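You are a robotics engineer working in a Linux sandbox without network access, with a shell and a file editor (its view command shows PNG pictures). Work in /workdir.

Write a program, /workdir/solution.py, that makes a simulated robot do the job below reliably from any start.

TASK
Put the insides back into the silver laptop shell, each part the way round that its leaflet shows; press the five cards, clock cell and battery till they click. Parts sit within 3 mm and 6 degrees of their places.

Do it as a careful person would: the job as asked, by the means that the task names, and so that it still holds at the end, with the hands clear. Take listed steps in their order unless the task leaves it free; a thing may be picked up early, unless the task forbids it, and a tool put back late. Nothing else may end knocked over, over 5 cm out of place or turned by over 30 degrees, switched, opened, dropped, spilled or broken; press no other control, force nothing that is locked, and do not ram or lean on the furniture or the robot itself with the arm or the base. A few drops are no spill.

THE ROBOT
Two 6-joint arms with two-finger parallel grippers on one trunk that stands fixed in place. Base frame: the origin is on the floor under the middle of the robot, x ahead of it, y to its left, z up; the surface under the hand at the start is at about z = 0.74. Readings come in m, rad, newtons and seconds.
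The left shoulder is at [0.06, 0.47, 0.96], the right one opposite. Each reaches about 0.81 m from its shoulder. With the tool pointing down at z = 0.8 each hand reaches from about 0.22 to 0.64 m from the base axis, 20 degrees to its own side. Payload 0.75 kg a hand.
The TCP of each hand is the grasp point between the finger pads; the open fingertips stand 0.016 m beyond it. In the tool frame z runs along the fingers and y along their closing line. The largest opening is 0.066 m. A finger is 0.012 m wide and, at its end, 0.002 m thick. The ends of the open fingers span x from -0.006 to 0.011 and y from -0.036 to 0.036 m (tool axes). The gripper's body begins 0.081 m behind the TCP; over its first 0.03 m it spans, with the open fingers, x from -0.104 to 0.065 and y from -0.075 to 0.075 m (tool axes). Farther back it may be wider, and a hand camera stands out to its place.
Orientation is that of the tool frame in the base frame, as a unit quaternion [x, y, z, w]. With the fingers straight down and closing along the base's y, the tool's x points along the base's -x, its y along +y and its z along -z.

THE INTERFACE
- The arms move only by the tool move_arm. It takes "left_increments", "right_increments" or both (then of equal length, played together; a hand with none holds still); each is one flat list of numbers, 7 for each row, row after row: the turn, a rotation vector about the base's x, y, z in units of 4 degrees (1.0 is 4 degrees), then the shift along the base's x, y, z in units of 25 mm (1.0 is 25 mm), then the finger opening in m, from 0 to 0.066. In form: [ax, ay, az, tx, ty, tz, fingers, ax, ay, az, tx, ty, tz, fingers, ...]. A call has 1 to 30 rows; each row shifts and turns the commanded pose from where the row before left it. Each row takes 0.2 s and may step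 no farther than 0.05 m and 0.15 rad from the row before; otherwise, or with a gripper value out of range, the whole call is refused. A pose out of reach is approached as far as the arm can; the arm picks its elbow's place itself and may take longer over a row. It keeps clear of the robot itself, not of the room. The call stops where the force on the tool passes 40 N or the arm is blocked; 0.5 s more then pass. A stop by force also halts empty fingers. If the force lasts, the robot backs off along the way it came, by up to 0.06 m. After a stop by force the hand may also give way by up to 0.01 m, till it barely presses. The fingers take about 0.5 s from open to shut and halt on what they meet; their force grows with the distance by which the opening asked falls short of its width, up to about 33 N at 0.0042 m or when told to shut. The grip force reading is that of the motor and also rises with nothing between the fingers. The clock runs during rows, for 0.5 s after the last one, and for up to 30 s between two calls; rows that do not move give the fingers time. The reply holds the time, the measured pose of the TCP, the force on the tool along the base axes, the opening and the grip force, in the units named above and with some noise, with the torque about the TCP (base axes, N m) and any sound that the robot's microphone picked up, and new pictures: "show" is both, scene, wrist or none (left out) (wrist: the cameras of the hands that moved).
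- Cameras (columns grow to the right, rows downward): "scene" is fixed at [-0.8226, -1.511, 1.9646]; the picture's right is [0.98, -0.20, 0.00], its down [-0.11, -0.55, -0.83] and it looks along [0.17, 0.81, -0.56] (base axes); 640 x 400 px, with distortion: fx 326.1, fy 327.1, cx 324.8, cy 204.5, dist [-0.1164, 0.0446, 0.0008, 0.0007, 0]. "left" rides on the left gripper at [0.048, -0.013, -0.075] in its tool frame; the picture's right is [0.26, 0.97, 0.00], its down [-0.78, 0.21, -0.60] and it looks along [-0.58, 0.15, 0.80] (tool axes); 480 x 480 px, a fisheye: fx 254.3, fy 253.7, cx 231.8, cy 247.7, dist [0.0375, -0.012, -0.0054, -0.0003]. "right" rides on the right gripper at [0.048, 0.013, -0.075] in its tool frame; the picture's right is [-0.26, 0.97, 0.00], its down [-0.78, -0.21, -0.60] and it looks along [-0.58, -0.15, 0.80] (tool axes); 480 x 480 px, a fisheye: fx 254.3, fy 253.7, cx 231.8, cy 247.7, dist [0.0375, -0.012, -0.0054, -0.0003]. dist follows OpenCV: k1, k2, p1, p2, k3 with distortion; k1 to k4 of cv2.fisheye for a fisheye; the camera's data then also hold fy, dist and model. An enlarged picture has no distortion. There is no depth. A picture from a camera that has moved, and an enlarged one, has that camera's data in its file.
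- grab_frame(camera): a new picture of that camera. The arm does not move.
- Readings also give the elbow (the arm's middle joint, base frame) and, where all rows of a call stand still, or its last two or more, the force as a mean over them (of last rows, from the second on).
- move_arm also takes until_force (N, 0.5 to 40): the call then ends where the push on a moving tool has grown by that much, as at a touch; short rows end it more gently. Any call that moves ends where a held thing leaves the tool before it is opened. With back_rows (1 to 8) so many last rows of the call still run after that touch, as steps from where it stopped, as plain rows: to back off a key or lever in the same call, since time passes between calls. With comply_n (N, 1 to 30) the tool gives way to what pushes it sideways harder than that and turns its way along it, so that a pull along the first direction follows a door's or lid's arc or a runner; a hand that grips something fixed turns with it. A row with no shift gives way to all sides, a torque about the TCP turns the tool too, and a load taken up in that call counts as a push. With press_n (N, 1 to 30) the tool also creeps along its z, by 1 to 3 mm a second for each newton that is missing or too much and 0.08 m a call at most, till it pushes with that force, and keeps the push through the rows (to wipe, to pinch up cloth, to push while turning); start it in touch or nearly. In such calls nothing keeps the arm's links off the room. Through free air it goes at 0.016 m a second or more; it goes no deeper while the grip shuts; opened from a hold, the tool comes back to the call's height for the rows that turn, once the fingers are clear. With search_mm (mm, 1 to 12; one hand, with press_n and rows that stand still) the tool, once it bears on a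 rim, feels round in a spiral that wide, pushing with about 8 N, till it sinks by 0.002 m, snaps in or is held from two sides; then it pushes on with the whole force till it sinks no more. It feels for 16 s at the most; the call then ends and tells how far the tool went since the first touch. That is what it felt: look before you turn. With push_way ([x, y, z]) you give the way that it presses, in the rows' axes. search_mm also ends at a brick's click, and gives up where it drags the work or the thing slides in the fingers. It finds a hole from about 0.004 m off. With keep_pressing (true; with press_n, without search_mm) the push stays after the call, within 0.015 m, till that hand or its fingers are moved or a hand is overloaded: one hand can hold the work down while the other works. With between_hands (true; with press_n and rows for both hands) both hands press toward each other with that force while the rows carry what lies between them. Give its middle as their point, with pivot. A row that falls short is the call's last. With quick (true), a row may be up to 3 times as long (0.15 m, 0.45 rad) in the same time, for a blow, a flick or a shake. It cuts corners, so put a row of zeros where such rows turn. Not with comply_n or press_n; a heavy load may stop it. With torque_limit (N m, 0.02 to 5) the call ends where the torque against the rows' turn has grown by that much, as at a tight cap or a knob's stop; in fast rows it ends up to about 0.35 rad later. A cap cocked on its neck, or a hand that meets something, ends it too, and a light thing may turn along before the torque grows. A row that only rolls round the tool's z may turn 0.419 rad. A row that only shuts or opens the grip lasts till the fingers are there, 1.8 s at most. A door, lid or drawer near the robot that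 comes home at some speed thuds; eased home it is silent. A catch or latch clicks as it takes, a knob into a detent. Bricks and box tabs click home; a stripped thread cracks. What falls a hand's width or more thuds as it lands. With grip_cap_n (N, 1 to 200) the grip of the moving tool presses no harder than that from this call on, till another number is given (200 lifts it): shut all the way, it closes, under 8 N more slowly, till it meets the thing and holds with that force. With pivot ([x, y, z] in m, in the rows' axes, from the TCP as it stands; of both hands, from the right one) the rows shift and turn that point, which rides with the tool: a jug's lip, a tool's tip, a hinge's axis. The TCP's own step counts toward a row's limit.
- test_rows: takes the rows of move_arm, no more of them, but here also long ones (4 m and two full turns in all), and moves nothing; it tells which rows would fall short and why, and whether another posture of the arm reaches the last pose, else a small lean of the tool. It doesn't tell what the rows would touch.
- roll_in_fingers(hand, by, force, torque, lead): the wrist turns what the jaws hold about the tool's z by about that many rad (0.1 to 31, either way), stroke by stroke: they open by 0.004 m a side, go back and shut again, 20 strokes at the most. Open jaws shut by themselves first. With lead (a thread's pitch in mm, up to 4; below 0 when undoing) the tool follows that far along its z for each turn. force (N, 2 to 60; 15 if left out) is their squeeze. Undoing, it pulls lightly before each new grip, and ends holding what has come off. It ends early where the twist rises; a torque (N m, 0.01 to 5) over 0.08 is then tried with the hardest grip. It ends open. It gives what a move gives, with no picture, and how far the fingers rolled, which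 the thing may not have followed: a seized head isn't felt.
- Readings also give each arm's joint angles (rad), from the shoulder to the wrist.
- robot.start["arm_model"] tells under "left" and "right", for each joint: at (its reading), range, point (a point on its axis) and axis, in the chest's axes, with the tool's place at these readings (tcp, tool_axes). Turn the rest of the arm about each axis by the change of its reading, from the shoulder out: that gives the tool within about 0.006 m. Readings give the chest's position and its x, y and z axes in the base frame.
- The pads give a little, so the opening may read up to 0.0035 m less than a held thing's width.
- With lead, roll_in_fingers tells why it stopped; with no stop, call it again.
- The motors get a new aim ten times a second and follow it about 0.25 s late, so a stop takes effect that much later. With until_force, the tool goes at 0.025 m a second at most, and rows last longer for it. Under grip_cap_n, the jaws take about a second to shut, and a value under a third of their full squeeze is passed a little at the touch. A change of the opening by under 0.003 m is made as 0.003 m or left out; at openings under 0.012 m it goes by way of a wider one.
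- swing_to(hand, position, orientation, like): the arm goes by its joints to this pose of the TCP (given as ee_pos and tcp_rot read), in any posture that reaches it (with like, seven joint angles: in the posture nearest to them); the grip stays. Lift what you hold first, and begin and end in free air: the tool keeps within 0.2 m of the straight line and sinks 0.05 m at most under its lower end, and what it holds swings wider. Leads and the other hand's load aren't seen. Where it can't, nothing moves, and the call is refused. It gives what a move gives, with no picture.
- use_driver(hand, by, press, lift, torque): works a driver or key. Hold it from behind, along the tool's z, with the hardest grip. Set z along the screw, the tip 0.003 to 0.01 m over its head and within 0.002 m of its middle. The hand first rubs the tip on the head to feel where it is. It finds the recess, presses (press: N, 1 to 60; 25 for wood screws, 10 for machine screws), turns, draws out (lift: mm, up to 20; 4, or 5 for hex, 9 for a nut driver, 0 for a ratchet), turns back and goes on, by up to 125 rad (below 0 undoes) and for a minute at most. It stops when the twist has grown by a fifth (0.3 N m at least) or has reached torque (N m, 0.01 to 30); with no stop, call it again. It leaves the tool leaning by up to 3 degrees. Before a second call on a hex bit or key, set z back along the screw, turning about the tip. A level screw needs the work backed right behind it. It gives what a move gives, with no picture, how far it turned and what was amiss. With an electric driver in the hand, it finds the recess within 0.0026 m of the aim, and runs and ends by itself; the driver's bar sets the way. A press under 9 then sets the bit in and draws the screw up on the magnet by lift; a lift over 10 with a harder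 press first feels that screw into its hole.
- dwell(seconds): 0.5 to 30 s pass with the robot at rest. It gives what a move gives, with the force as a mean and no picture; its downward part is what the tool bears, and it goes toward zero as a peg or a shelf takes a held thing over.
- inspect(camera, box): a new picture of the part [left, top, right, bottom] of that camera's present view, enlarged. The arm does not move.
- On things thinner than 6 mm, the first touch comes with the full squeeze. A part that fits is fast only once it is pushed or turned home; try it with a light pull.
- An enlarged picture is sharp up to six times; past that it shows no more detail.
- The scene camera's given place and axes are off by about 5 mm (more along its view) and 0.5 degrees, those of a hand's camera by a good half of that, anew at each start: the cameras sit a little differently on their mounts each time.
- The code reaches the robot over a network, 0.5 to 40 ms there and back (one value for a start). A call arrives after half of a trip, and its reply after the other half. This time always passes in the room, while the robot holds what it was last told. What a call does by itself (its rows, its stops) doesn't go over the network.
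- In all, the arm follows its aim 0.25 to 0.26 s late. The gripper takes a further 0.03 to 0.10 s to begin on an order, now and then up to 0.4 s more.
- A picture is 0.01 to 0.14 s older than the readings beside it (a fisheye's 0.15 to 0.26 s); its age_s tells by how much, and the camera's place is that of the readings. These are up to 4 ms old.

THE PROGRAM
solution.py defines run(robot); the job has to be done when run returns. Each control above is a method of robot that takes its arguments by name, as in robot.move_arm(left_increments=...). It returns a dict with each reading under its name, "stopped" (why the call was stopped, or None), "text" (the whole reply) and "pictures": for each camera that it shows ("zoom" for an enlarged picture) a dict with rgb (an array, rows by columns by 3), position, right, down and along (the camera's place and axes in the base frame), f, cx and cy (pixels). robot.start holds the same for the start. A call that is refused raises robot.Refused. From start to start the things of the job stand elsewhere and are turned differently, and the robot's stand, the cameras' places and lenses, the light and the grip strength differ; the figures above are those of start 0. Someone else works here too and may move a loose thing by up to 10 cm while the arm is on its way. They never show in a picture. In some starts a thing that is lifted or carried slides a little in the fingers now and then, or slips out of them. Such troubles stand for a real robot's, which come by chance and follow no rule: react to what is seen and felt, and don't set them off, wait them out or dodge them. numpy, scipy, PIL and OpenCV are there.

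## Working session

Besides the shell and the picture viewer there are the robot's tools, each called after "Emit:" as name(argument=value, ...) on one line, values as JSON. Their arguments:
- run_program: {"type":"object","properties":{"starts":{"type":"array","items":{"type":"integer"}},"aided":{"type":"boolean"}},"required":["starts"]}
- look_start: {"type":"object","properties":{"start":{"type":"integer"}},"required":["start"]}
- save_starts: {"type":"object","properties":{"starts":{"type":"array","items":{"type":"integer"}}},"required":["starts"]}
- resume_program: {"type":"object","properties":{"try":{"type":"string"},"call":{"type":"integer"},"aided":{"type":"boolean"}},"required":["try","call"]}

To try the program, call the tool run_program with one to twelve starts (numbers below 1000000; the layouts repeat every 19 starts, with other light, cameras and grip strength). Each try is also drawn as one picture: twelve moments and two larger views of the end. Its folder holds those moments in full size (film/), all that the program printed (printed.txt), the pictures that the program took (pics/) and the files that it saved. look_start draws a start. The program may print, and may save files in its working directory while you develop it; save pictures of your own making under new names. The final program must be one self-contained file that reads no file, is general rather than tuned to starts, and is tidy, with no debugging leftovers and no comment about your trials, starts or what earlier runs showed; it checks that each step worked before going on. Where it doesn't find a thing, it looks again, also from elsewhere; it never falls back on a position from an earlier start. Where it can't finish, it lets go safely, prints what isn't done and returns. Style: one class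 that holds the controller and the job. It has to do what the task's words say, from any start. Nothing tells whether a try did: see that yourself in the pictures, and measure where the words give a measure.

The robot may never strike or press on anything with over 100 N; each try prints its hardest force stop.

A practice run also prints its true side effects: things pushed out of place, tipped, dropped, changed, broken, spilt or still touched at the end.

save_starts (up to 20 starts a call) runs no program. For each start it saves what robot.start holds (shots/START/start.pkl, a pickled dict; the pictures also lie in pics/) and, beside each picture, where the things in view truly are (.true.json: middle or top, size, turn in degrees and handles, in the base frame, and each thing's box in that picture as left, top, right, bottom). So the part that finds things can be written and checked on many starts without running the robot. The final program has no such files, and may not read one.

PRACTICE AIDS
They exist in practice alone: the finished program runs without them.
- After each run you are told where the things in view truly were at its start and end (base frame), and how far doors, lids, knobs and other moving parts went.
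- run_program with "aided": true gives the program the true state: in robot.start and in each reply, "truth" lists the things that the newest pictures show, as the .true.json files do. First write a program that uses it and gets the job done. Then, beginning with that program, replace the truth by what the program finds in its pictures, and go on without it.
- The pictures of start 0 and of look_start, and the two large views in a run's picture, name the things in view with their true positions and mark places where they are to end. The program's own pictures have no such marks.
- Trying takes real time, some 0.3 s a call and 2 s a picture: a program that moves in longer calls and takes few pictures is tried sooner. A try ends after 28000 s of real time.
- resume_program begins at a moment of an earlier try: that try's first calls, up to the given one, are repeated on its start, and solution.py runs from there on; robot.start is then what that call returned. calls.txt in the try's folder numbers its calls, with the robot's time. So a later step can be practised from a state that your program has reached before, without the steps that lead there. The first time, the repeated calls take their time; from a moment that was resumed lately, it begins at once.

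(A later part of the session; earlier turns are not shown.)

```bash
cd /workdir && cat src/q_handle.py
```

```text
    # Taking parts and putting them down.

    def middle(self, part, place=None):
        return apply(part.pose if place is None else place, UP * part.solids[0].high)

    def span(self, part):
        return .03 + 2 * norm(corners(part.solids)[:, :2]).max()

    def examine(self, part, wish=None):
        """Takes a close look at a part where it is thought to be; gives the view if it is there."""
        views = self.masked([self.look(self.middle(part), self.span(part) + .12 * bool(part.lying), wish=wish)], part)
        if part.lying and self.recognise(part.lying.kind, part.lying.pose, views, .012, refit).quality > .7:
            self.flatten(part, part.lying.pose)
        if 'cell' in part.kind:
            (score, *centre, _), = circles(views[0], self.middle(part), .03, 1)
            if score < .65:
                return None
            part.pose = flat(*centre, part.pose[2, 3])
        found = self.recognise(part.kind, part.pose, views, .012 if part.kind in PLATES else .005, refit)
        if part.kind in FALLEN:
            there = found.quality > .6 and not face_up(views[0], self.recognise(FALLEN[part.kind], found.pose, views, .003))
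        else:
            doubted = 'fallen ' + part.kind in FALLEN and part.kind in self.dropped
            there = face_up(views[0], found) if doubted else found.quality > .55
        if there:
            self.reshape(part, found.kind)
            self.update(part, found.pose)
            return views[0]

    def reshape(self, part, kind):
        part.kind, part.solids = kind, SHAPES[kind]

    def update(self, thing, place):
        """Notes a new pose of a thing, and of the parts that it holds."""
        change = place @ inverse(thing.pose)
        for member in self.assembly(thing):
            member.pose = squared(change @ member.pose)

    def glimpses(self, part):
        """Ever wider sets of views to seek a part in, beginning with none at all."""
        if part.pose is not None:
            x, y = part.pose[:2, 3]
            yield []
            for size in (.22, .38) if part.kind in self.dropped and self.span(part) < .12 else (.38,):
                yield [self.overview(x, y, size)]
        yield self.sweep()

    def sight(self, part, views):
        return (not views or self.spot(part, views)) and self.examine(part)

    def salvage(self, part, views):
        """Seeks a part as lying on its back or side; if it does, takes one step toward righting it and says so."""
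        kind = part.kind
        try:
            self.reshape(part, 'fallen ' + kind)
            if not self.sight(part, views):
                return False
            self.fetch(part)
            return True
        finally:
            self.reshape(part, kind)

    def locate(self, part, turns=6):
        """Finds a part: where it was last seen, else round about there, else anywhere on the table. Rights it if need be."""
        if part.lying and (self.examine(part) or self.examine(part, (60, 10))):
            return
        if part.lying:
            self.flatten(part, part.lying.pose)
        for views in self.glimpses(part):
            if self.sight(part, views):
                return
            if turns and part.kind in self.dropped and 'fallen ' + part.kind in FALLEN and self.salvage(part, views):
                return self.locate(part, turns - 1)
        part.pose = None
        self.dropped.add(part.kind)
        raise RuntimeError('it was not found')

    def pair_off(self, part):
        """Of two like parts that are both loose, gives each the place that is its own or, if they are alike, the nearer one."""
        twins = [other for other in self.parts if other.kind == part.kind and not other.placed and other.pose is not None]
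        if len(twins) < 2:
            return
        if part.kind == 'hinge':
            swap = 0
            for wish in (0, 5), (70, 15), (-70, 15):
                for twin, sign in zip(twins, (1, -1)):
                    view = self.examine(twin, wish)
                    if view:
                        swap += sign * handedness(view, twin.pose)
                    else:
                        self.locate(twin)
                if abs(swap) > 4:
                    break
        else:
            first, second = ((twin.base.pose @ twin.home - twin.pose)[:2, 3] for twin in twins)
            apart = (twins[0].pose - twins[1].pose)[:2, 3]
            swap = -apart @ (first - second + apart) * (part.kind == 'speaker')
        if swap > 0:
            twins[0].pose, twins[1].pose = twins[1].pose, twins[0].pose

    def follow_shell(self, point):
        """Measures the shell near a point; where it has moved far, finds it anew."""
        try:
            self.register(self.shell, self.look(point, .24))
        except RuntimeError:
            before = self.shell.pose
            view = self.look(before[:3, 3], .46)
            for _, x, y, yaw in search('shell', survey(view, view.point, .36, .003), 3):
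                self.update(self.shell, flat(x, y, 0, wrap(2 * (yaw - yaw_of(before))) / 2) @ pose(UP * self.table, before[:3, :3]))
                with suppress(RuntimeError):
                    self.register(self.shell, view)
                    return
            self.update(self.shell, before)

    def register(self, base, view, without=None):
        """Measures the shell or the board, with all that it holds, afresh in a view; gives its pose as it appears there."""
        members, before = self.assembly(base, without), base.pose
        focus = before @ pose(apply(inverse(before), view.point) * (1, 1, 0))
        solids = [solid for member in members for solid in moved(member.solids, inverse(focus) @ member.pose)
                  if solid.outline.min(0).max() < view.size and solid.outline.max(0).min() > -view.size]
        for error in (2 * MM, 8 * MM):
            found = fit(solids, focus, self.masked([view], *members), [error, error, .0015, .006, .006, 6 * error], 2 * error)
            if found.count > 25 and found.quality > (.4 if found.count > 150 and error < 3 * MM else .5):
                break
        else:
            raise RuntimeError('the %s is not where it was' % base.kind)
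        change = inverse(focus) @ found.pose
        self.update(self.shell, focus @ flat(*change[:2, 3], 0, yaw_of(change)) @ inverse(focus) @ self.shell.pose)
        return found.pose @ inverse(focus) @ before

    def pinch(self, hand, part):
        self.play(hand, [], opening=0, wait=1, grip_cap_n=HANDLING[part.kind].squeeze)
        return self.reading[hand + '_finger_gap']

    def measure_hold(self, hand, again=False):
        """Looks how the held part lies in the fingers. Once that is known, it can only have slid between the pads."""
        hold, tip, error = self.held[hand], self.tip(hand), .002 if again else .003
        view = self.snapshot(hand, self.middle(hold.part, tip @ hold.place), self.span(hold.part))
        doubt, closing = doubts(hold.part.kind, error, error, .08, .08), np.square(hold.place[1, :3])
        if again:
            doubt = doubt * np.sqrt(np.abs(np.r_[1 - closing, closing])) + .3 * MM * np.repeat([1, 2 / self.span(hold.part)], 3)
        found = refit(hold.part.solids, tip @ hold.place, [view], doubt, 2 * error)
        score = 1.2 * found.quality * found.count
        for tilt in (.1, -.1, .2, -.2) if found.quality < .7 else ():
            turned = fit(hold.part.solids, tip @ pose(UP * 2 * MM, turn([0, tilt, 0])) @ hold.place, [view], doubt, 2 * error)
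            if turned.quality * turned.count > score:
                found, score = turned, turned.quality * turned.count
        change = difference(found.pose, tip @ hold.place)
        if found.quality > (.33 if norm(change[:3]) < 2.5 * MM and norm(change[3:]) < 5 * DEG else .45):
            hold.place, hold.seen = inverse(tip) @ found.pose, True
        elif not hold.part.lying:
            raise RuntimeError('it is not in the fingers as it should be')

    def pick(self, part, leg):
        hand = leg.hand
        gaps = np.minimum(leg.width + MM * np.array([14, 10, 7, 5, 3.5]), WIDEST)
        rooms = clearance(apply(part.pose @ leg.tip, np.array([gripper(gap) for gap in gaps])) + UP * 2 * MM, self.things(part), 1.5 * MM)
        opening = max(gaps[rooms.argmax()], .012)
        depth = min(corners(part.solids)[:, 2].max() - leg.tip[2, 3], .014)
        self.travel(hand, shifted(part.pose @ leg.tip, UP * (depth + .014)), opening=opening, wait=3)
        view = self.snapshot(hand, self.middle(part), self.span(part))
        found = refit(part.solids, part.pose, self.masked([view], part), doubts(part.kind, .003, .002, .02, .04))
        if found.quality > (.35 if part.lying else .5):
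            self.update(part, found.pose)
        elif not leg.rough:
            raise RuntimeError('it has moved')
        goal = part.pose @ leg.tip
        touch = self.hover(hand, shifted(goal, UP * max(depth + .003, .006)))
        stop = -2.5 * MM * min(2, part.misses + (part.kind in (*CARDS, *FALLEN) and part.pose[2, 3] < self.table + PEDESTAL - 3 * MM))
        height = self.lower(hand, goal, stop, depth if opening < leg.width + .006 else -2 * MM, touch)
        if not stop - MM < height < 2.5 * MM:
            self.hop(hand, goal, 3 * MM)
            self.lower(hand, goal, stop, -2 * MM, touch)
        gap = self.pinch(hand, part)
        least = min(pinch[3] for pinch in PINCHES[part.kind]) * MM if leg.rough else leg.width
        if not max(.002, least - .008) < gap < leg.width + .005:
            part.misses += 1
            self.release(hand, opening)
            raise RuntimeError('the fingers missed it')
        part.misses = 0
        place = inverse(self.tip(hand)) @ part.pose
        place[1, 3] = inverse(leg.tip)[1, 3]
        self.held[hand], part.placed = SimpleNamespace(part=part, place=place, width=min(leg.width, gap + .0035), seen=False), False

    def lose(self, hand):
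        hold, self.held[hand] = self.held[hand], None
        place = self.tip(hand) @ hold.place
        hold.part.pose = flat(*place[:2, 3], self.surface(place[:3, 3], hold.part), yaw_of(place))
        self.dropped.add(hold.part.kind)
        raise RuntimeError('it slipped out of the fingers')

    def release(self, hand, opening=None):
        """Opens the fingers a little and draws them up."""
        hold, self.held[hand] = self.held[hand], None
        if hold:
            hold.part.pose = self.tip(hand) @ hold.place
        self.play(hand, [], opening=opening or max(hold.width + .0035, .012), wait=2, grip_cap_n=200)
        tip = self.tip(hand)
        self.move(hand, shifted(tip, UP * .006), pace=.002)
        self.move(hand, self.raised(hand, self.tip(hand), tip[2, 3] + .03), pace=.01)

    def put_down(self, hand, place):
        hold, height = self.held[hand], .016
        part = hold.part
        self.travel(hand, shifted(place @ inverse(hold.place), UP * .026), wait=3)
        with suppress(RuntimeError):
            if hold.seen:
                self.measure_hold(hand, again=True)
                height = .005
        self.lower(hand, place, -.01, 0, self.hover(hand, shifted(place @ inverse(hold.place), UP * height)))
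        self.release(hand)
        if part.lying:
            part.pose = flat(*part.pose[:2, 3], place[2, 3], yaw_of(part.pose))

    def tip_over(self, hand):
        """Turns the held part on toward its proper side and lets go of it as low as the hand can get over free mat."""
        hold, start = self.held[hand], self.tip(hand)
        turned = pose(rotation=tool_axes(0, (76 if 'jack' in hold.part.kind else 112) * DEG - np.arcsin(start[2, 0])))
        turned[2, 3] = max(.013 - apply(turned, BODY)[:, 2].min(), .003 - self.bulk(hand, turned)[:, 2].min())
        places = self.free_places(hold.part)
        places = places[places[:, 2, 3] < self.table + .002]
        tips = places @ turned
        costs = (self.strain(hand, flat(0, 0, .01) @ tips, True) + 5 * norm((tips - start)[:, :3, 3])
                 - 150 * clearance(places[:, None, :3, 3] - UP * .1, self.things(), self.span(hold.part) / 2 + .02))
        best = next((index for index in np.argsort(costs)[:np.isfinite(costs).sum()]
                     if clearance(self.bulk(hand, tips[index:index + 1]), self.things())[0] > .008), None)
        if best is None:
            raise RuntimeError('there is no room to turn it over')
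        self.travel(hand, shifted(tips[best], UP * .008))
        self.move(hand, tips[best], pace=.002, wait=2)
        self.release(hand, hold.width + .014)
        hold.part.pose = flat(*hold.part.pose[:2, 3], self.table, yaw_of(places[best]))

    def dab(self, hand, goal, height, touch):
        """As long as the held part rests on a rim, sets it down again on a widening spiral."""
        hold, top = self.held[hand], height
        handling, overhang = HANDLING[hold.part.kind], -apply(inverse(hold.place), gripper(hold.width))[:, 2].min()
        depth = handling.rim - handling.drop
        for count in range(1, 13):
            if height < max(handling.drop + .35 * depth, overhang + .9 * MM) or height < top - .7 * depth:
                break
            spot = nudged(goal, .3 * MM * np.sqrt(count) * np.array([np.cos(2.4 * count), np.sin(2.4 * count), 0, 0, 0, 0]))
            self.hop(hand, spot, 3.5 * MM)
            top, height = max(top, height), self.lower(hand, spot, -.004, height, touch)

    def rub(self, hand, goal):
        """Rubs a long part round on its rim, more firmly with each round, so that one end after the other drops in."""
        ring = np.array([turn(UP * angle)[0] for angle in np.arange(20) * np.pi / 10] + [np.zeros(3)] * 3)
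        for force in (.7, 1.4, 2.1, 2.8):
            miss, _ = self.steering(hand, goal)
            if miss[2] > -2.5 * MM:
                break
            tip = shifted(self.tip(hand), (*miss[:2], 0))
            path = [self.solve(hand, shifted(tip, 1.5 * MM * ray)) for ray in ring]
            self.play(hand, path, push=force * np.cross(ring, UP) - 2 * UP, free=False)

    def insert(self, hand, home):
        """Brings the held part over its place, lines the two up by sight and feels it in."""
        hold = self.held[hand]
        part, handling = hold.part, HANDLING[hold.part.kind]
        target, part.clicks = part.base.pose @ home, self.clicks
        self.travel(hand, shifted(target @ inverse(hold.place), UP * .026), wait=3)
        self.measure_hold(hand, again=True)
        view = self.snapshot(hand, target[:3, 3], max(self.span(part) + .04, .13))
        view = hide(view, [apply(self.tip(hand) @ hold.place, corners([solid])) for solid in part.solids])
        goal = self.register(part.base, view) @ home
        touch = self.hover(hand, shifted(goal @ inverse(hold.place), UP * (handling.rim + 4.5 * MM)))
        height = self.lower(hand, goal, -.004, handling.rim, touch)
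        if part.kind == 'battery':
            self.rub(hand, goal)
        else:
            self.dab(hand, goal, height, touch)
        if part.lying:
            self.lay_down(hand)
        else:
            self.release(hand)

    def inspect(self, part):
        """Looks at a part and at what it sits on; tells whether it is in its place.
        A small part that will not click takes two views to show its height and tilt."""
        views, miss = [], inverse(part.base.pose @ part.home) @ part.pose
        play = 2 if part.kind == 'battery' else 1.25 if part.placed else 1
        seats = [flat(0, 0, 0, yaw * DEG) for yaw in EQUAL_TURNS.get(part.kind, [0])]
        seat = min(seats, key=lambda seat: abs(yaw_of(inverse(seat) @ miss)))
        for wish in None, (90, 20):
            view = self.look(self.middle(part), self.span(part) + .03, wish=wish)
            local = self.register(part.base, view, part)
            views += self.masked([view], part)
            views[-1].camera = inverse(local @ part.home) @ view.camera
            fits = [method(part.solids, guess, views, doubts(part.kind, .003, .003, .08, .08), .005)
                    for method, guess in ((fit, seat), (refit, miss))]
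            found = max(fits, key=lambda found: found.quality * found.count)
            miss = found.pose if found.quality > .5 else miss
            askew = abs(yaw_of(inverse(seat) @ miss)) * (part.kind != 'cell')
            height = apply(miss, level(part.solids[0], 0))[:, 2].max()
            part.placed = (found.quality > .6 and norm(miss[:2, 3]) < 2.2 * MM * play and askew < 4 * DEG * play
                           and (height < 3.2 * MM * play or part.kind == 'battery'))
            if part.placed and part.kind in (*CLICKING, *PLATES, 'board') or found.quality > .75 and norm(miss[:2, 3]) > 4 * MM:
                break
        self.update(part, part.base.pose @ part.home @ (flat(*miss[:2, 3], 0, yaw_of(miss)) if part.placed else miss))
        return part.placed

    def loose(self, without):
        return [part for part in self.parts if part is not without and not part.placed and part.pose is not None]

    def put_aside(self, part, point):
        self.locate(part)
        if part.kind not in PINCHES:
            raise RuntimeError('the %s is in its way' % part.kind)
        self.fetch(part, point)

    def make_room(self, part):
        """Puts aside the loose part that lies nearest to one that is hemmed in."""
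        point = part.pose[:3, 3]
        others = [other for other in self.loose(part) if other.kind in PINCHES and norm(other.pose[:3, 3] - point) < .21 + self.span(part) / 2]
        if not others:
            raise RuntimeError('there is no way to bring it to its place')
        self.put_aside(min(others, key=lambda other: norm(other.pose[:3, 3] - point)), point)

    def clear_place(self, part):
        """Puts aside the loose parts that lie where one belongs."""
        own = part.lying or part
        home = part.base.pose @ own.home
        for other in self.loose(part):
            if clearance(apply(home, footprint(own.solids))[None] - UP * .02, [other])[0] < -2 * MM:
                self.put_aside(other, home[:3, 3])

    def fetch(self, part, away=None):
        """One leg of a part's way. A grip with which that does not work out is shunned from then on."""
        leg = self.plan(part, away)
        if not leg:
            if away is not None:
                raise RuntimeError('the %s is in its way' % part.kind)
            return self.make_room(part)
        part.shunned.append(leg.tip)
        self.pick(part, leg)
        if self.deliver(part, leg, away):
            part.shunned.pop()

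    def deliver(self, part, leg, away):
        """Puts the held part in its place or, failing that, somewhere better; tells whether it got there."""
        hand, hold = leg.hand, self.held[leg.hand]
        if leg.towed:
            self.move(hand, *flat(0, 0, .004) @ self.tow_path(part, leg.relay) @ inverse(hold.place), pace=.008)
            self.release(hand)
            return True
        self.move(hand, shifted(self.tip(hand), UP * .02), pace=.005)
        if part.kind in FALLEN and leg.relay is None:
            self.tip_over(hand)
            return True
        if not leg.rough and part.kind not in FALLEN:
            self.measure_hold(hand)
            options = ways(part.kind, [shifted(inverse(hold.place), UP * .9 * MM)], [hold.width], [0])
            leg = self.route(part, options, np.where(np.array(HANDS) == hand, 0, np.inf)[:, None], away)
        if np.isfinite(leg.cost) and leg.relay is None:
            self.insert(hand, leg.home)
            return self.inspect(part)
        self.put_down(hand, part.pose if leg.relay is None else leg.relay)
        return leg.relay is not None

    def press(self, part):
        """Presses a part down with the shut fingers, harder and harder, until it clicks."""
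        options = [part.pose @ pose(UP * corners(part.solids)[:, 2].max(), tool_axes(heading * DEG, lean * DEG))
                   for heading in range(0, 360, 30) for lean in range(-18, 49, 6)]
        tips = np.array([shifted(tip, UP * abs(tip[2, 0]) * 5 * MM) for tip in options])
        free = clearance(apply(tips, gripper(0)), self.things(part)) > 2 * MM
        costs = np.array([self.strain(hand, tips) + 4 * tips[:, 2, 0] ** 2 + np.where(free, 0, np.inf) for hand in HANDS])
        if not np.isfinite(costs).any():
            raise RuntimeError('it cannot be reached to press it')
        hand, tip = HANDS[costs.argmin() // len(tips)], tips[costs.argmin() % len(tips)]
        self.travel(hand, shifted(tip, UP * .02), opening=0, grip_cap_n=10)
        self.hover(hand, shifted(tip, UP * .003))
        for force in (8, 13, 19, 25, 30):
            stopped = self.send(hand, [self.aim[hand]] * 8, dict(press_n=force, push_way=[0, 0, -1]))
            part.clicked = self.clicks > part.clicks
            if stopped or part.clicked:
                break
        self.move(hand, shifted(self.tip(hand), UP * .02), pace=.005)
        if not part.clicked:
            raise RuntimeError('it did not click')
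```

```bash
cd /workdir && cat src/r_plates.py; cat dev/dbg.py dev/job.py dev/full1.py dev/mk.sh
```

```text
    # The caddy and the drive.

    def easiest(self, part, paths, costs, gap, margin):
        """Out of some paths for the fingertips, the easiest that an arm can follow without touching other things."""
        totals = []
        for hand in HANDS:
            smooth = np.abs(np.diff(self.solve(hand, paths), axis=1)).max((1, 2)) < 1.2
            totals.append(np.where(smooth, self.strain(hand, paths).mean(1) + costs, np.inf))
        for index in np.argsort(totals, axis=None)[:np.isfinite(totals).sum()]:
            hand, choice = divmod(index, len(paths))
            if clearance(apply(paths[choice], gripper(gap)), self.things(part), margin).min() >= margin:
                return SimpleNamespace(hand=HANDS[hand], choice=choice, path=paths[choice], cost=totals[hand][choice], gap=gap)

    def floor_plan(self, part):
        """A function that tells how far points x + i y lie from other things, and one that tells how far from the mat's edge."""
        step, maps = .002, np.zeros((2, 900, 900), np.uint8)
        for thing in self.things(part):
            for solid in thing.solids:
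                cv2.fillConvexPoly(maps[0], np.int32(np.rint((apply(thing.pose, level(solid, 0))[:, :2] + (0, .9)) / step)), 1)
        cv2.fillConvexPoly(maps[1], np.int32((self.mat + (0, .9)) / step), 1)
        maps = [cv2.distanceTransform(mask, cv2.DIST_L2, 5) * step for mask in (1 - maps[0], maps[1])]
        return [lambda points, image=image: image[tuple(np.clip(np.rint(np.array([points.imag + .9, points.real]) / step), 0, 899).astype(int))]
                for image in maps]

    def berths(self, part):
        """Poses along the shell's rim where a plate can be tipped up, each with the easiest way to do that."""
        (length, _, _), (paths, costs), found = PLATES[part.kind], levers(part.kind, 15), []
        paths = np.concatenate([flat(-.006, 0, 0) @ paths[:, :1], paths], 1)
        for side, (out, along) in enumerate([(.185, .1225), (.1225, .185)] * 2):
            for across in np.arange(.004 - along, along - .004, .012):
                place, grip = (self.shell.pose @ flat(0, 0, 0, side * np.pi / 2) @ flat(-out - length / 2, y, 0)
                               for y in (across, np.clip(across, .028 - along, along - .028)))
                tries = sum(norm((place - tried)[:3, 3]) < .04 for kind, tried in self.tried_berths if kind == part.kind)
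                if tries < 3 and clearance(apply(place, footprint(part.solids))[None], self.things(part, self.shell))[0] > .004:
                    way = self.easiest(part, grip @ paths, costs, WIDEST, 1.5 * MM)
                    if way:
                        way.place, way.grip, way.cost = place, grip, way.cost + 4 * max(0, abs(across) + .06 - along) / .06
                        found.append(way)
        return found

    def pushing(self, part, side, places, heights):
        """The easiest way, if any, to push a plate toward a side, through poses that are turned to that side."""
        length, _, gap = halves(part.kind, side)
        rears = np.array([places[0] @ flat(-.005, 0, 0), *places]) @ flat(-length, 0, 0)
        for shut in (False, True)[:1 + (norm(rears[-1, :3, 3] - rears[0, :3, 3]) < .09)]:
            tips, costs = pushers(part.kind, heights, shut)
            way = self.easiest(part, rears @ tips[:, None], costs, 0 if shut else gap, .6 * MM)
            if way:
                way.places = places
                return way

    def next_push(self, part, berths):
        """The first of the fewest steady pushes that take a plate to a berth, from a search over places scattered on the mat."""
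        room, inland = self.floor_plan(part)
        outline = np.concatenate([np.linspace(a, b, 8, endpoint=False) for a, b in pairwise(
            np.array([(1, 1), (-1, 1), (-1, -1), (1, -1), (1, 1)]) * PLATES[part.kind][:2] / 2 @ (1, 1j))])
        known = np.array([(complex(*place[:2, 3]), yaw_of(place)) for place in (part.pose, *(berth.place for berth in berths))])
        random = np.random.default_rng(0).random((3, 90000))
        nodes = np.c_[.15 + .55 * random[0] + 1.4j * (random[1] - .5), 2 * np.pi * random[2]]
        edge = .3 * PLATES[part.kind][0]
        nodes = nodes[inland(nodes[:, 0]) > edge]
        for point in outline:
            nodes = nodes[room(nodes[:, 0] + np.exp(1j * nodes[:, 1]) * point) > .007]
        detour = np.abs(nodes[:, 0] - known[0, 0]) + np.abs(nodes[:, :1] - known[1:, 0]).min(1)
        nodes = np.vstack([known, nodes[np.argsort(detour * random[0, :len(nodes)] ** .3)[:2000]]])
        ends = np.array([berth.cost / 3 for berth in berths])
        remaining = np.r_[0, ends, 1 + (3 * np.abs(nodes[len(known):, :1] - known[1:, 0]) + ends).min(1)]

        tips = np.concatenate([pushers(part.kind, (4.5,), shut)[0] for shut in (False, True)])
        places = level_poses(nodes[:, 0], np.exp(1j * nodes[:, 1]), self.table)[:, None]
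        able = np.array([np.hstack([self.allowed(hand, places @ flat(0, 0, 0, side * np.pi / 2) @ flat(-halves(part.kind, side)[0], 0, 0) @ tips)
                                    for hand in HANDS]) for side in range(4)])
        queue, firsts, waiting = [(0, 0, 0, 0)], [None] * len(nodes), np.ones(len(nodes), bool)
        while queue:
            _, cost, here, before = heappop(queue)
            if not waiting[here]:
                continue
            way, angle = twist(nodes[before], nodes[here])
            side, across, _ = thrust(part.kind, way, angle)
            positions, headings = glide(nodes[before], way, angle, np.linspace(0, 1, int(abs(way) / .012) + 2))
            push = here and self.pushing(part, side, level_poses(positions, headings * 1j ** side, self.table) @ flat(0, across, 0), (4.5, 7))
            if push is None:
                continue
            firsts[here], waiting[here] = firsts[before] or push, False
            if 0 < here < len(known):
                return firsts[here]
            way, angle = twist(nodes[here], nodes)
            side, across, slip = thrust(part.kind, way, angle)
            totals = cost + 1 + 3 * np.abs(way) + .5 * slip ** 2
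            near = np.flatnonzero((slip < 1) & (np.abs(way) < .2) & waiting)
            near = near[(able[side[near], here] & able[side[near], near]).any(1)]
            positions, headings = glide(nodes[here], way[near], angle[near], np.linspace(0, 1, 11))
            rooms = room(positions[..., None] + headings[..., None] * outline).min(2)
            free = ((rooms >= np.minimum(np.linspace(rooms[:, 0], rooms[:, -1], 11).T - .002, .005)).all(1) & (rooms[:, 1:-2] > 0).all(1)
                    & (inland(positions) >= np.minimum(inland(positions[:, :1]), .9 * edge)).all(1))
            for index in near[free]:
                heappush(queue, (totals[index] + remaining[index], totals[index], index, here))

    def shove(self, part, way):
        hand, first, places = way.hand, way.path[0], way.places
        self.travel(hand, shifted(first, UP * .025), opening=way.gap, grip_cap_n=200)
        touch = self.hover(hand, shifted(first, UP * .012))
        if self.lower(hand, first, 0, -1, touch) > 3 * MM:
            self.withdraw(hand)
            raise RuntimeError('the fingers met something beside it')
        self.move(hand, *way.path[1:], pace=.007, push=.7 * places[len(places) // 2, :3, 0], free=False)
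        reached = places[norm(way.path[1:, :3, 3] - self.tip(hand)[:3, 3]).argmin()]
        self.withdraw(hand, -.004 * reached[:3, 0])
        self.update(part, reached @ inverse(places[0]) @ part.pose)

    def withdraw(self, hand, back=(0, 0, 0)):
        tip = shifted(self.tip(hand), back)
        self.move(hand, shifted(tip, UP * .004), self.raised(hand, tip, tip[2, 3] + .03), pace=.006)

    def stand_up(self, part, berth):
        """Presses a plate against the shell with one finger's pad, harder with each try, and tips it up on to its foot.
        The foot wedges the shell aside by about half the plate's thickness."""
        hand, ahead, (length, _, thickness) = berth.hand, berth.place[:3, 0], PLATES[part.kind]
        vigour = min(1.4, 1 + .2 * sum(kind == part.kind for kind, _ in self.tried_berths))
        self.tried_berths.append((part.kind, berth.place))
        path = berth.grip @ levers(part.kind, 2)[0][berth.choice]
        offset = (part.pose - berth.place)[:3, 3] * (1, 1, 0)
        path = flat(*(offset - ahead * (offset @ ahead))) @ path
        first = shifted(path[0], ahead * (offset @ ahead - .006))
        self.travel(hand, shifted(first, UP * .025), opening=WIDEST, grip_cap_n=200)
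        self.lower(hand, first, 0, -1, self.hover(hand, shifted(first, UP * .012)))
        self.move(hand, path[0], pace=.003, push=2 * ahead, free=False, wait=2)
        miss = (self.tip(hand) - path[0])[:3, 3]
        if abs(miss @ ahead) > .007:
            self.withdraw(hand, -.004 * ahead)
            raise RuntimeError('it does not lie against the shell')
        angles = np.radians(np.arange(2, 91, 2))[:, None]
        along, onward = ahead * np.cos(angles) - UP * np.sin(angles), ahead * np.sin(angles) + UP * np.cos(angles)
        push = along * np.interp(angles, np.radians([0, 60, 80, 90]), [3.5, 6, 5, 2]) + onward * np.cos(angles)
        rim = self.surface(apply(berth.place, (length / 2 + MM, 0, 0)), part) - self.table
        overhang = np.maximum(0, thickness * np.sin(angles) - rim * np.abs(np.tan(angles)))
        yielding = vigour * thickness * np.interp(angles, np.radians([50, 90]), [0, .55])
        shifts = miss * (1, 1, 0) + ahead * (overhang + yielding)
        self.play(hand, [self.solve(hand, shifted(*step)) for step in zip(path[1:], shifts)], push=vigour * push, free=False, wait=2)
        self.move(hand, shifted(self.tip(hand), UP * .012), pace=.002)
        self.withdraw(hand)
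        kind, lying = part.kind, flat(*offset) @ berth.place
        part.lying = SimpleNamespace(kind=kind, solids=part.solids, home=part.home, pose=lying)
        self.reshape(part, 'upright ' + kind)
        part.home = part.home @ flat(-SHORT[kind], 0, 0) @ tipped(kind, SLANT) @ upright(kind)
        part.pose = shifted(lying, -ahead * (offset @ ahead + thickness)) @ tipped(kind, np.pi / 2) @ upright(kind)
        before = self.shell.pose
        self.follow_shell(part.pose[:3, 3] + .1 * ahead)
        part.pose = self.shell.pose @ inverse(before) @ part.pose

    def flatten(self, part, place):
        vars(part).update(vars(part.lying), pose=place, lying=None)

    def lay_down(self, hand):
        """With a plate's foot on the ground, lets its other end down on the lower finger and draws that out from under it."""
        hold, tip, gap = self.held[hand], self.tip(hand), .05
        part, kind = hold.part, hold.part.lying.kind
        place = tip @ hold.place @ inverse(upright(kind)) @ inverse(tipped(kind, SLANT))
        place = flat(*place[:2, 3], self.table + .004, yaw_of(place)) @ flat(min(SHORT[kind], .006), 0, 0)
        paths, costs = [], []
        for side, lean, last in product(SIDES, (0, 15, -15, 30), np.arange(2, 22, 1.5)):
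            axes = turn([0, SLANT - np.pi / 2, 0]) @ tool_axes(side * np.pi / 2, lean * DEG)
            under = turn([0, SLANT, 0]) @ (.013, 0, gap / 2)
            way = [pose(apply(tipped(kind, angle), (-PLATES[kind][0] / 2, 0, 0)) + under, axes) for angle in np.radians(np.linspace(26, last, 5))]
            paths.append(place @ np.array(way + [shifted(way[-1], (-out, 0, 0)) for out in (.008, .016, .024)]))
            costs.append(last / 3 + 4 * norm(turn_vector(paths[-1][0, :3, :3] @ tip[:3, :3].T)))
        costs = np.where(np.isfinite(self.strain(hand, np.array(paths)).sum(1)), costs, np.inf)
        room = [cost if np.isinf(cost) else cost + 5e3 * (.0015 - clearance(apply(path, gripper(gap)), self.things(), .0015).min())
                for cost, path in zip(costs, paths)]
        self.held[hand] = None
        self.flatten(part, place)
        self.play(hand, [], opening=gap, wait=3, grip_cap_n=200)
        self.move(hand, *paths[np.argmin(room)], pace=.004)
        self.withdraw(hand)

    def nudge(self, part):
        """Pushes a plate that lies on or near its place toward it, from the side where it stands out most."""
        home, best = part.base.pose @ part.home, []
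        if abs(yaw_of(inverse(home) @ part.pose)) > 30 * DEG:
            raise RuntimeError('it lies across the shell')
        for side in range(4):
            frame, (length, width, _) = flat(0, 0, 0, side * np.pi / 2), halves(part.kind, side)
            rear = apply(inverse(home @ frame) @ part.pose @ frame, [(-length, -width, 0), (-length, width, 0)])
            out, across, height = -length - rear[:, 0].min(), rear[:, 1].mean(), max(0, rear[:, 2].mean())
            best.append((min(out, .003) + height / 2, side, home @ frame @ [flat(x, across, height) for x in np.linspace(-out, .002, 5)]))
        way = self.pushing(part, *max(best)[1:], (3, 4, 5, 6, 7, 8))
        if not way:
            raise RuntimeError('the fingers have no room to push it home')
        self.shove(part, way)

    def coax(self, part):
        """One step for a plate that lies flat."""
        if np.all(np.abs(apply(inverse(self.shell.pose), part.pose[:3, 3])[:2]) < (.185, .1225)):
            if part.misses > 2:
                raise RuntimeError('it is stuck short of its place')
            before = inverse(self.shell.pose) @ part.pose
            self.nudge(part)
            self.inspect(part)
            part.misses = part.misses + 1 if norm((inverse(self.shell.pose) @ part.pose - before)[:3, 3]) < MM else 0
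            return
        berths = self.berths(part)
        for berth in berths:
            miss = inverse(berth.place) @ part.pose
            if miss[0, 3] > -.015 and abs(miss[1, 3]) < .007 and abs(yaw_of(miss)) < 6 * DEG:
                return self.stand_up(part, berth)
        way = berths and self.next_push(part, berths)
        return self.shove(part, way) if way else self.make_room(part)

import pickle,time,os,sys,traceback
np.set_printoptions(precision=1,suppress=True,linewidth=220)
LOG=open('log.txt','w');VIEWS=[];NC=[0];VERB=[0];LOC=[0];LIMIT=[1800,700];LAST=[0];REC=[0]
def log(*a): print(NC[0],*a,file=LOG,flush=True)
def pack(v):
    d=dict(vars(v));d.pop('plan',0);d['image']=(np.clip(np.exp(v.image[...,:3])-14+.5,0,255).astype(np.uint8),v.image[...,3]>.5);return d
class Spy:
    def __init__(s,r): s.r=r;s.start=r.start;s.Refused=r.Refused;s.truth=[]
    def __getattr__(s,k):
        def f(**kw):
            if NC[0]>LIMIT[0] or time.process_time()>LIMIT[1]: print('WATCHDOG');raise KeyboardInterrupt
            NC[0]+=1;o=getattr(s.r,k)(**kw);s.truth=o.get('truth') or s.truth
            if o.get('stopped'): log('   STOPPED',o['stopped'])
            for l in o['text'].split('\n'):
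                if l.strip() and not l.startswith(('clock','left_','right_','chest ','left joints','right joints','stopped','stops so')) and k not in('inspect','grab_frame'): log('   TEXT',l[:300])
            return o
        return f
def d6(d): return '[%.1f %.1f %.1f | %.1f %.1f %.1f]'%(*d[:3]*1e3,*d[3:]/DEG)
_fit=fit;QUIET=[0]
def fit(solids,guess,views,doubt,error=4*MM):
    f=LAST[0]=_fit(solids,guess,views,doubt,error)
    if not QUIET[0]:
        k=([k for k,s in SHAPES.items() if len(s)==len(solids) and s[0].high==solids[0].high and np.allclose(np.ptp(s[0].outline,axis=0),np.ptp(solids[0].outline,axis=0))]+['?'])[0]
        log('     fit',k,'q%.2f n%d'%(f.quality,f.count),d6(difference(inverse(guess)@f.pose,np.eye(4))),'z%.1f'%(f.pose[2,3]*1e3-740))
        pickle.dump((NC[0],k,[pack(v) for v in views],solids,guess,f.pose,doubt,error),open('fit%04d_%d.pkl'%(NC[0],len(VIEWS)),'wb'));VIEWS.append(0)
    return f
_marking=marking
def marking(view,solid,place):
    m=_marking(view,solid,place);log('   marking %.2f'%m,solid.colour);pickle.dump((NC[0],'mark',[pack(view)],[solid],place,place,0,0),open('mark%04d.pkl'%NC[0],'wb'));return m
def trace(a,name,show=None,quiet=False):
    f=getattr(a,name)
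    def g(*x,**k):
        log(' >',name,*[getattr(v,'kind',v) for v in x if isinstance(v,str) or hasattr(v,'kind')]) if not show else 0
        QUIET[0]+=quiet
        try: r=f(*x,**k)
        except RuntimeError as e: log('  SETBACK in',name,e);raise
        finally: QUIET[0]-=quiet
        if show and show(r,*x): log('  ',name,show(r,*x))
        return r
    setattr(a,name,g)
def save(a,tag):
    pickle.dump(({k:v for k,v in vars(a).items() if k not in('robot','reading','troubles') and not callable(v)},NC[0]),open('state%04d.pkl'%NC[0],'wb'));log('STATE',tag,'t=%.0f cpu=%.0f'%(a.reading['clock'],time.process_time()))
def begin(robot,state=None):
    spy=Spy(robot)
    if state:
        d,n=pickle.load(open('/workdir/runs/'+state,'rb'));NC[0]=n
        a=LaptopAssembler(SimpleNamespace(Refused=robot.Refused,start=pickle.load(open('/workdir/shots/0/start.pkl','rb'))));vars(a).update(d);a.robot=spy;a.reading=robot.start
    else: a=LaptopAssembler(spy)
    for p in a.parts: p.solids=SHAPES[p.kind]
    for n in('calibrate','sweep','spot'): trace(a,n,quiet=True)
    for n in('pick','insert','put_down','stand_up','lay_down','nudge','review','follow_shell','tip_over'): trace(a,n)
    ch=a.chart
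    a.chart=lambda V:(pickle.dump(([pack(v) for v in V],NC[0],a.shell.pose,spy.truth),open('V%04d.pkl'%NC[0],'wb')),ch(V))
    lo=a.locate
    def locate(p,*x):
        save(a,p.kind);QUIET[0]+=p.kind not in('hinge','upright caddy','upright drive')
        try: lo(p,*x)
        except RuntimeError as e: log('  SETBACK in locate',e);raise
        finally: QUIET[0]=0
        log('  at',d6(difference(p.pose,flat(0,0,.74))),*[(t['centre'],t['yaw'],t['tilt']) for t in spy.truth if p.kind.split()[-1] in t['name']])
    a.locate=locate
    trace(a,'shove',lambda r,p,w:'%s %.1f to %s'%(w.hand,norm((w.places[-1]-w.places[0])[:3,3])*1e3,d6(difference(p.pose,flat(0,0,.74)))))
    trace(a,'make_room')
    trace(a,'examine',lambda r,p,*x:'%s %s q%.2f %s %s'%(p.kind,bool(r),REC[0].quality,d6(difference(REC[0].pose,flat(0,0,.74))),[(t['centre'],t['yaw'],t['tilt']) for t in spy.truth if p.kind.split()[-1] in t['name']]) if not r or a.dropped&{p.kind.split()[-1]} else '')
    trace(a,'recognise',lambda r,*x:REC.__setitem__(0,r) or '')
    lg=a.let_go
    a.let_go=lambda:(log('LETGO',traceback.format_exc().strip().split('\n')[-1][:200]),lg())
    trace(a,'route',lambda r,p,*x:'%s c%.1f %s w%.0f tip%s lean%.0f %s'%(p.kind,r.cost,r.hand,r.width*1e3,r.tip[:3,3]*1e3,np.degrees(np.arcsin(r.tip[2,0])),'' if r.relay is None else 'RELAY %s %s'%(d6(difference(r.relay,flat(0,0,.74))),'TOW' if r.towed else 'ROUGH' if r.rough else '')))
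    trace(a,'pinch',lambda r,h,p:'gap %.1f F %.1f'%(r*1e3,a.reading[h+'_finger_force']))
    trace(a,'lower',lambda r,h,g,*x:'h %.1f miss %s bear %.1f/%.1f'%(r*1e3,a.steering(h,g)[0]*1e3,a.bearing(h),x[-1]))
    st=a.steering;last=[0]
    def steering(h,g):
        r=st(h,g)
        if VERB[0] and last[0]!=NC[0]: last[0]=NC[0];log('       .',r[0]*1e3,'%.1f'%a.bearing(h))
        return r
    a.steering=steering
    trace(a,'hop',lambda r,h,g,*x:'miss %s'%(a.steering(h,g)[0]*1e3))
    trace(a,'press',lambda r,p:'%s %s'%(p.kind,p.clicked))
    trace(a,'inspect',lambda r,p:'%s %s %s'%(p.kind,r,d6(difference(LAST[0].pose,np.eye(4)))+d6(difference(inverse(p.base.pose@p.home)@p.pose,np.eye(4)))))
    trace(a,'register',lambda r,*x:LOC.__setitem__(0,r) or '')
    return a
def report(a):
    save(a,'end');print('t=%.0f'%a.reading['clock'],'NOT DONE:',[(p.kind,p.trouble) for p in a.parts if not a.done(p)])
def job(a,parts):
    for p in parts:
        if p.kind=='caddy' and FRESH[0]: a.sweep()
        if not a.done(p): a.work_on(p)
    report(a)
FRESH=[1]
def run(robot):
    a=begin(robot)
    try: a.run()
    except KeyboardInterrupt: pass
    report(a)
cd /workdir; cat src/[a-z]_*.py "$@" > solution.py; python3 -m py_compile solution.py && wc -l solution.py
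```

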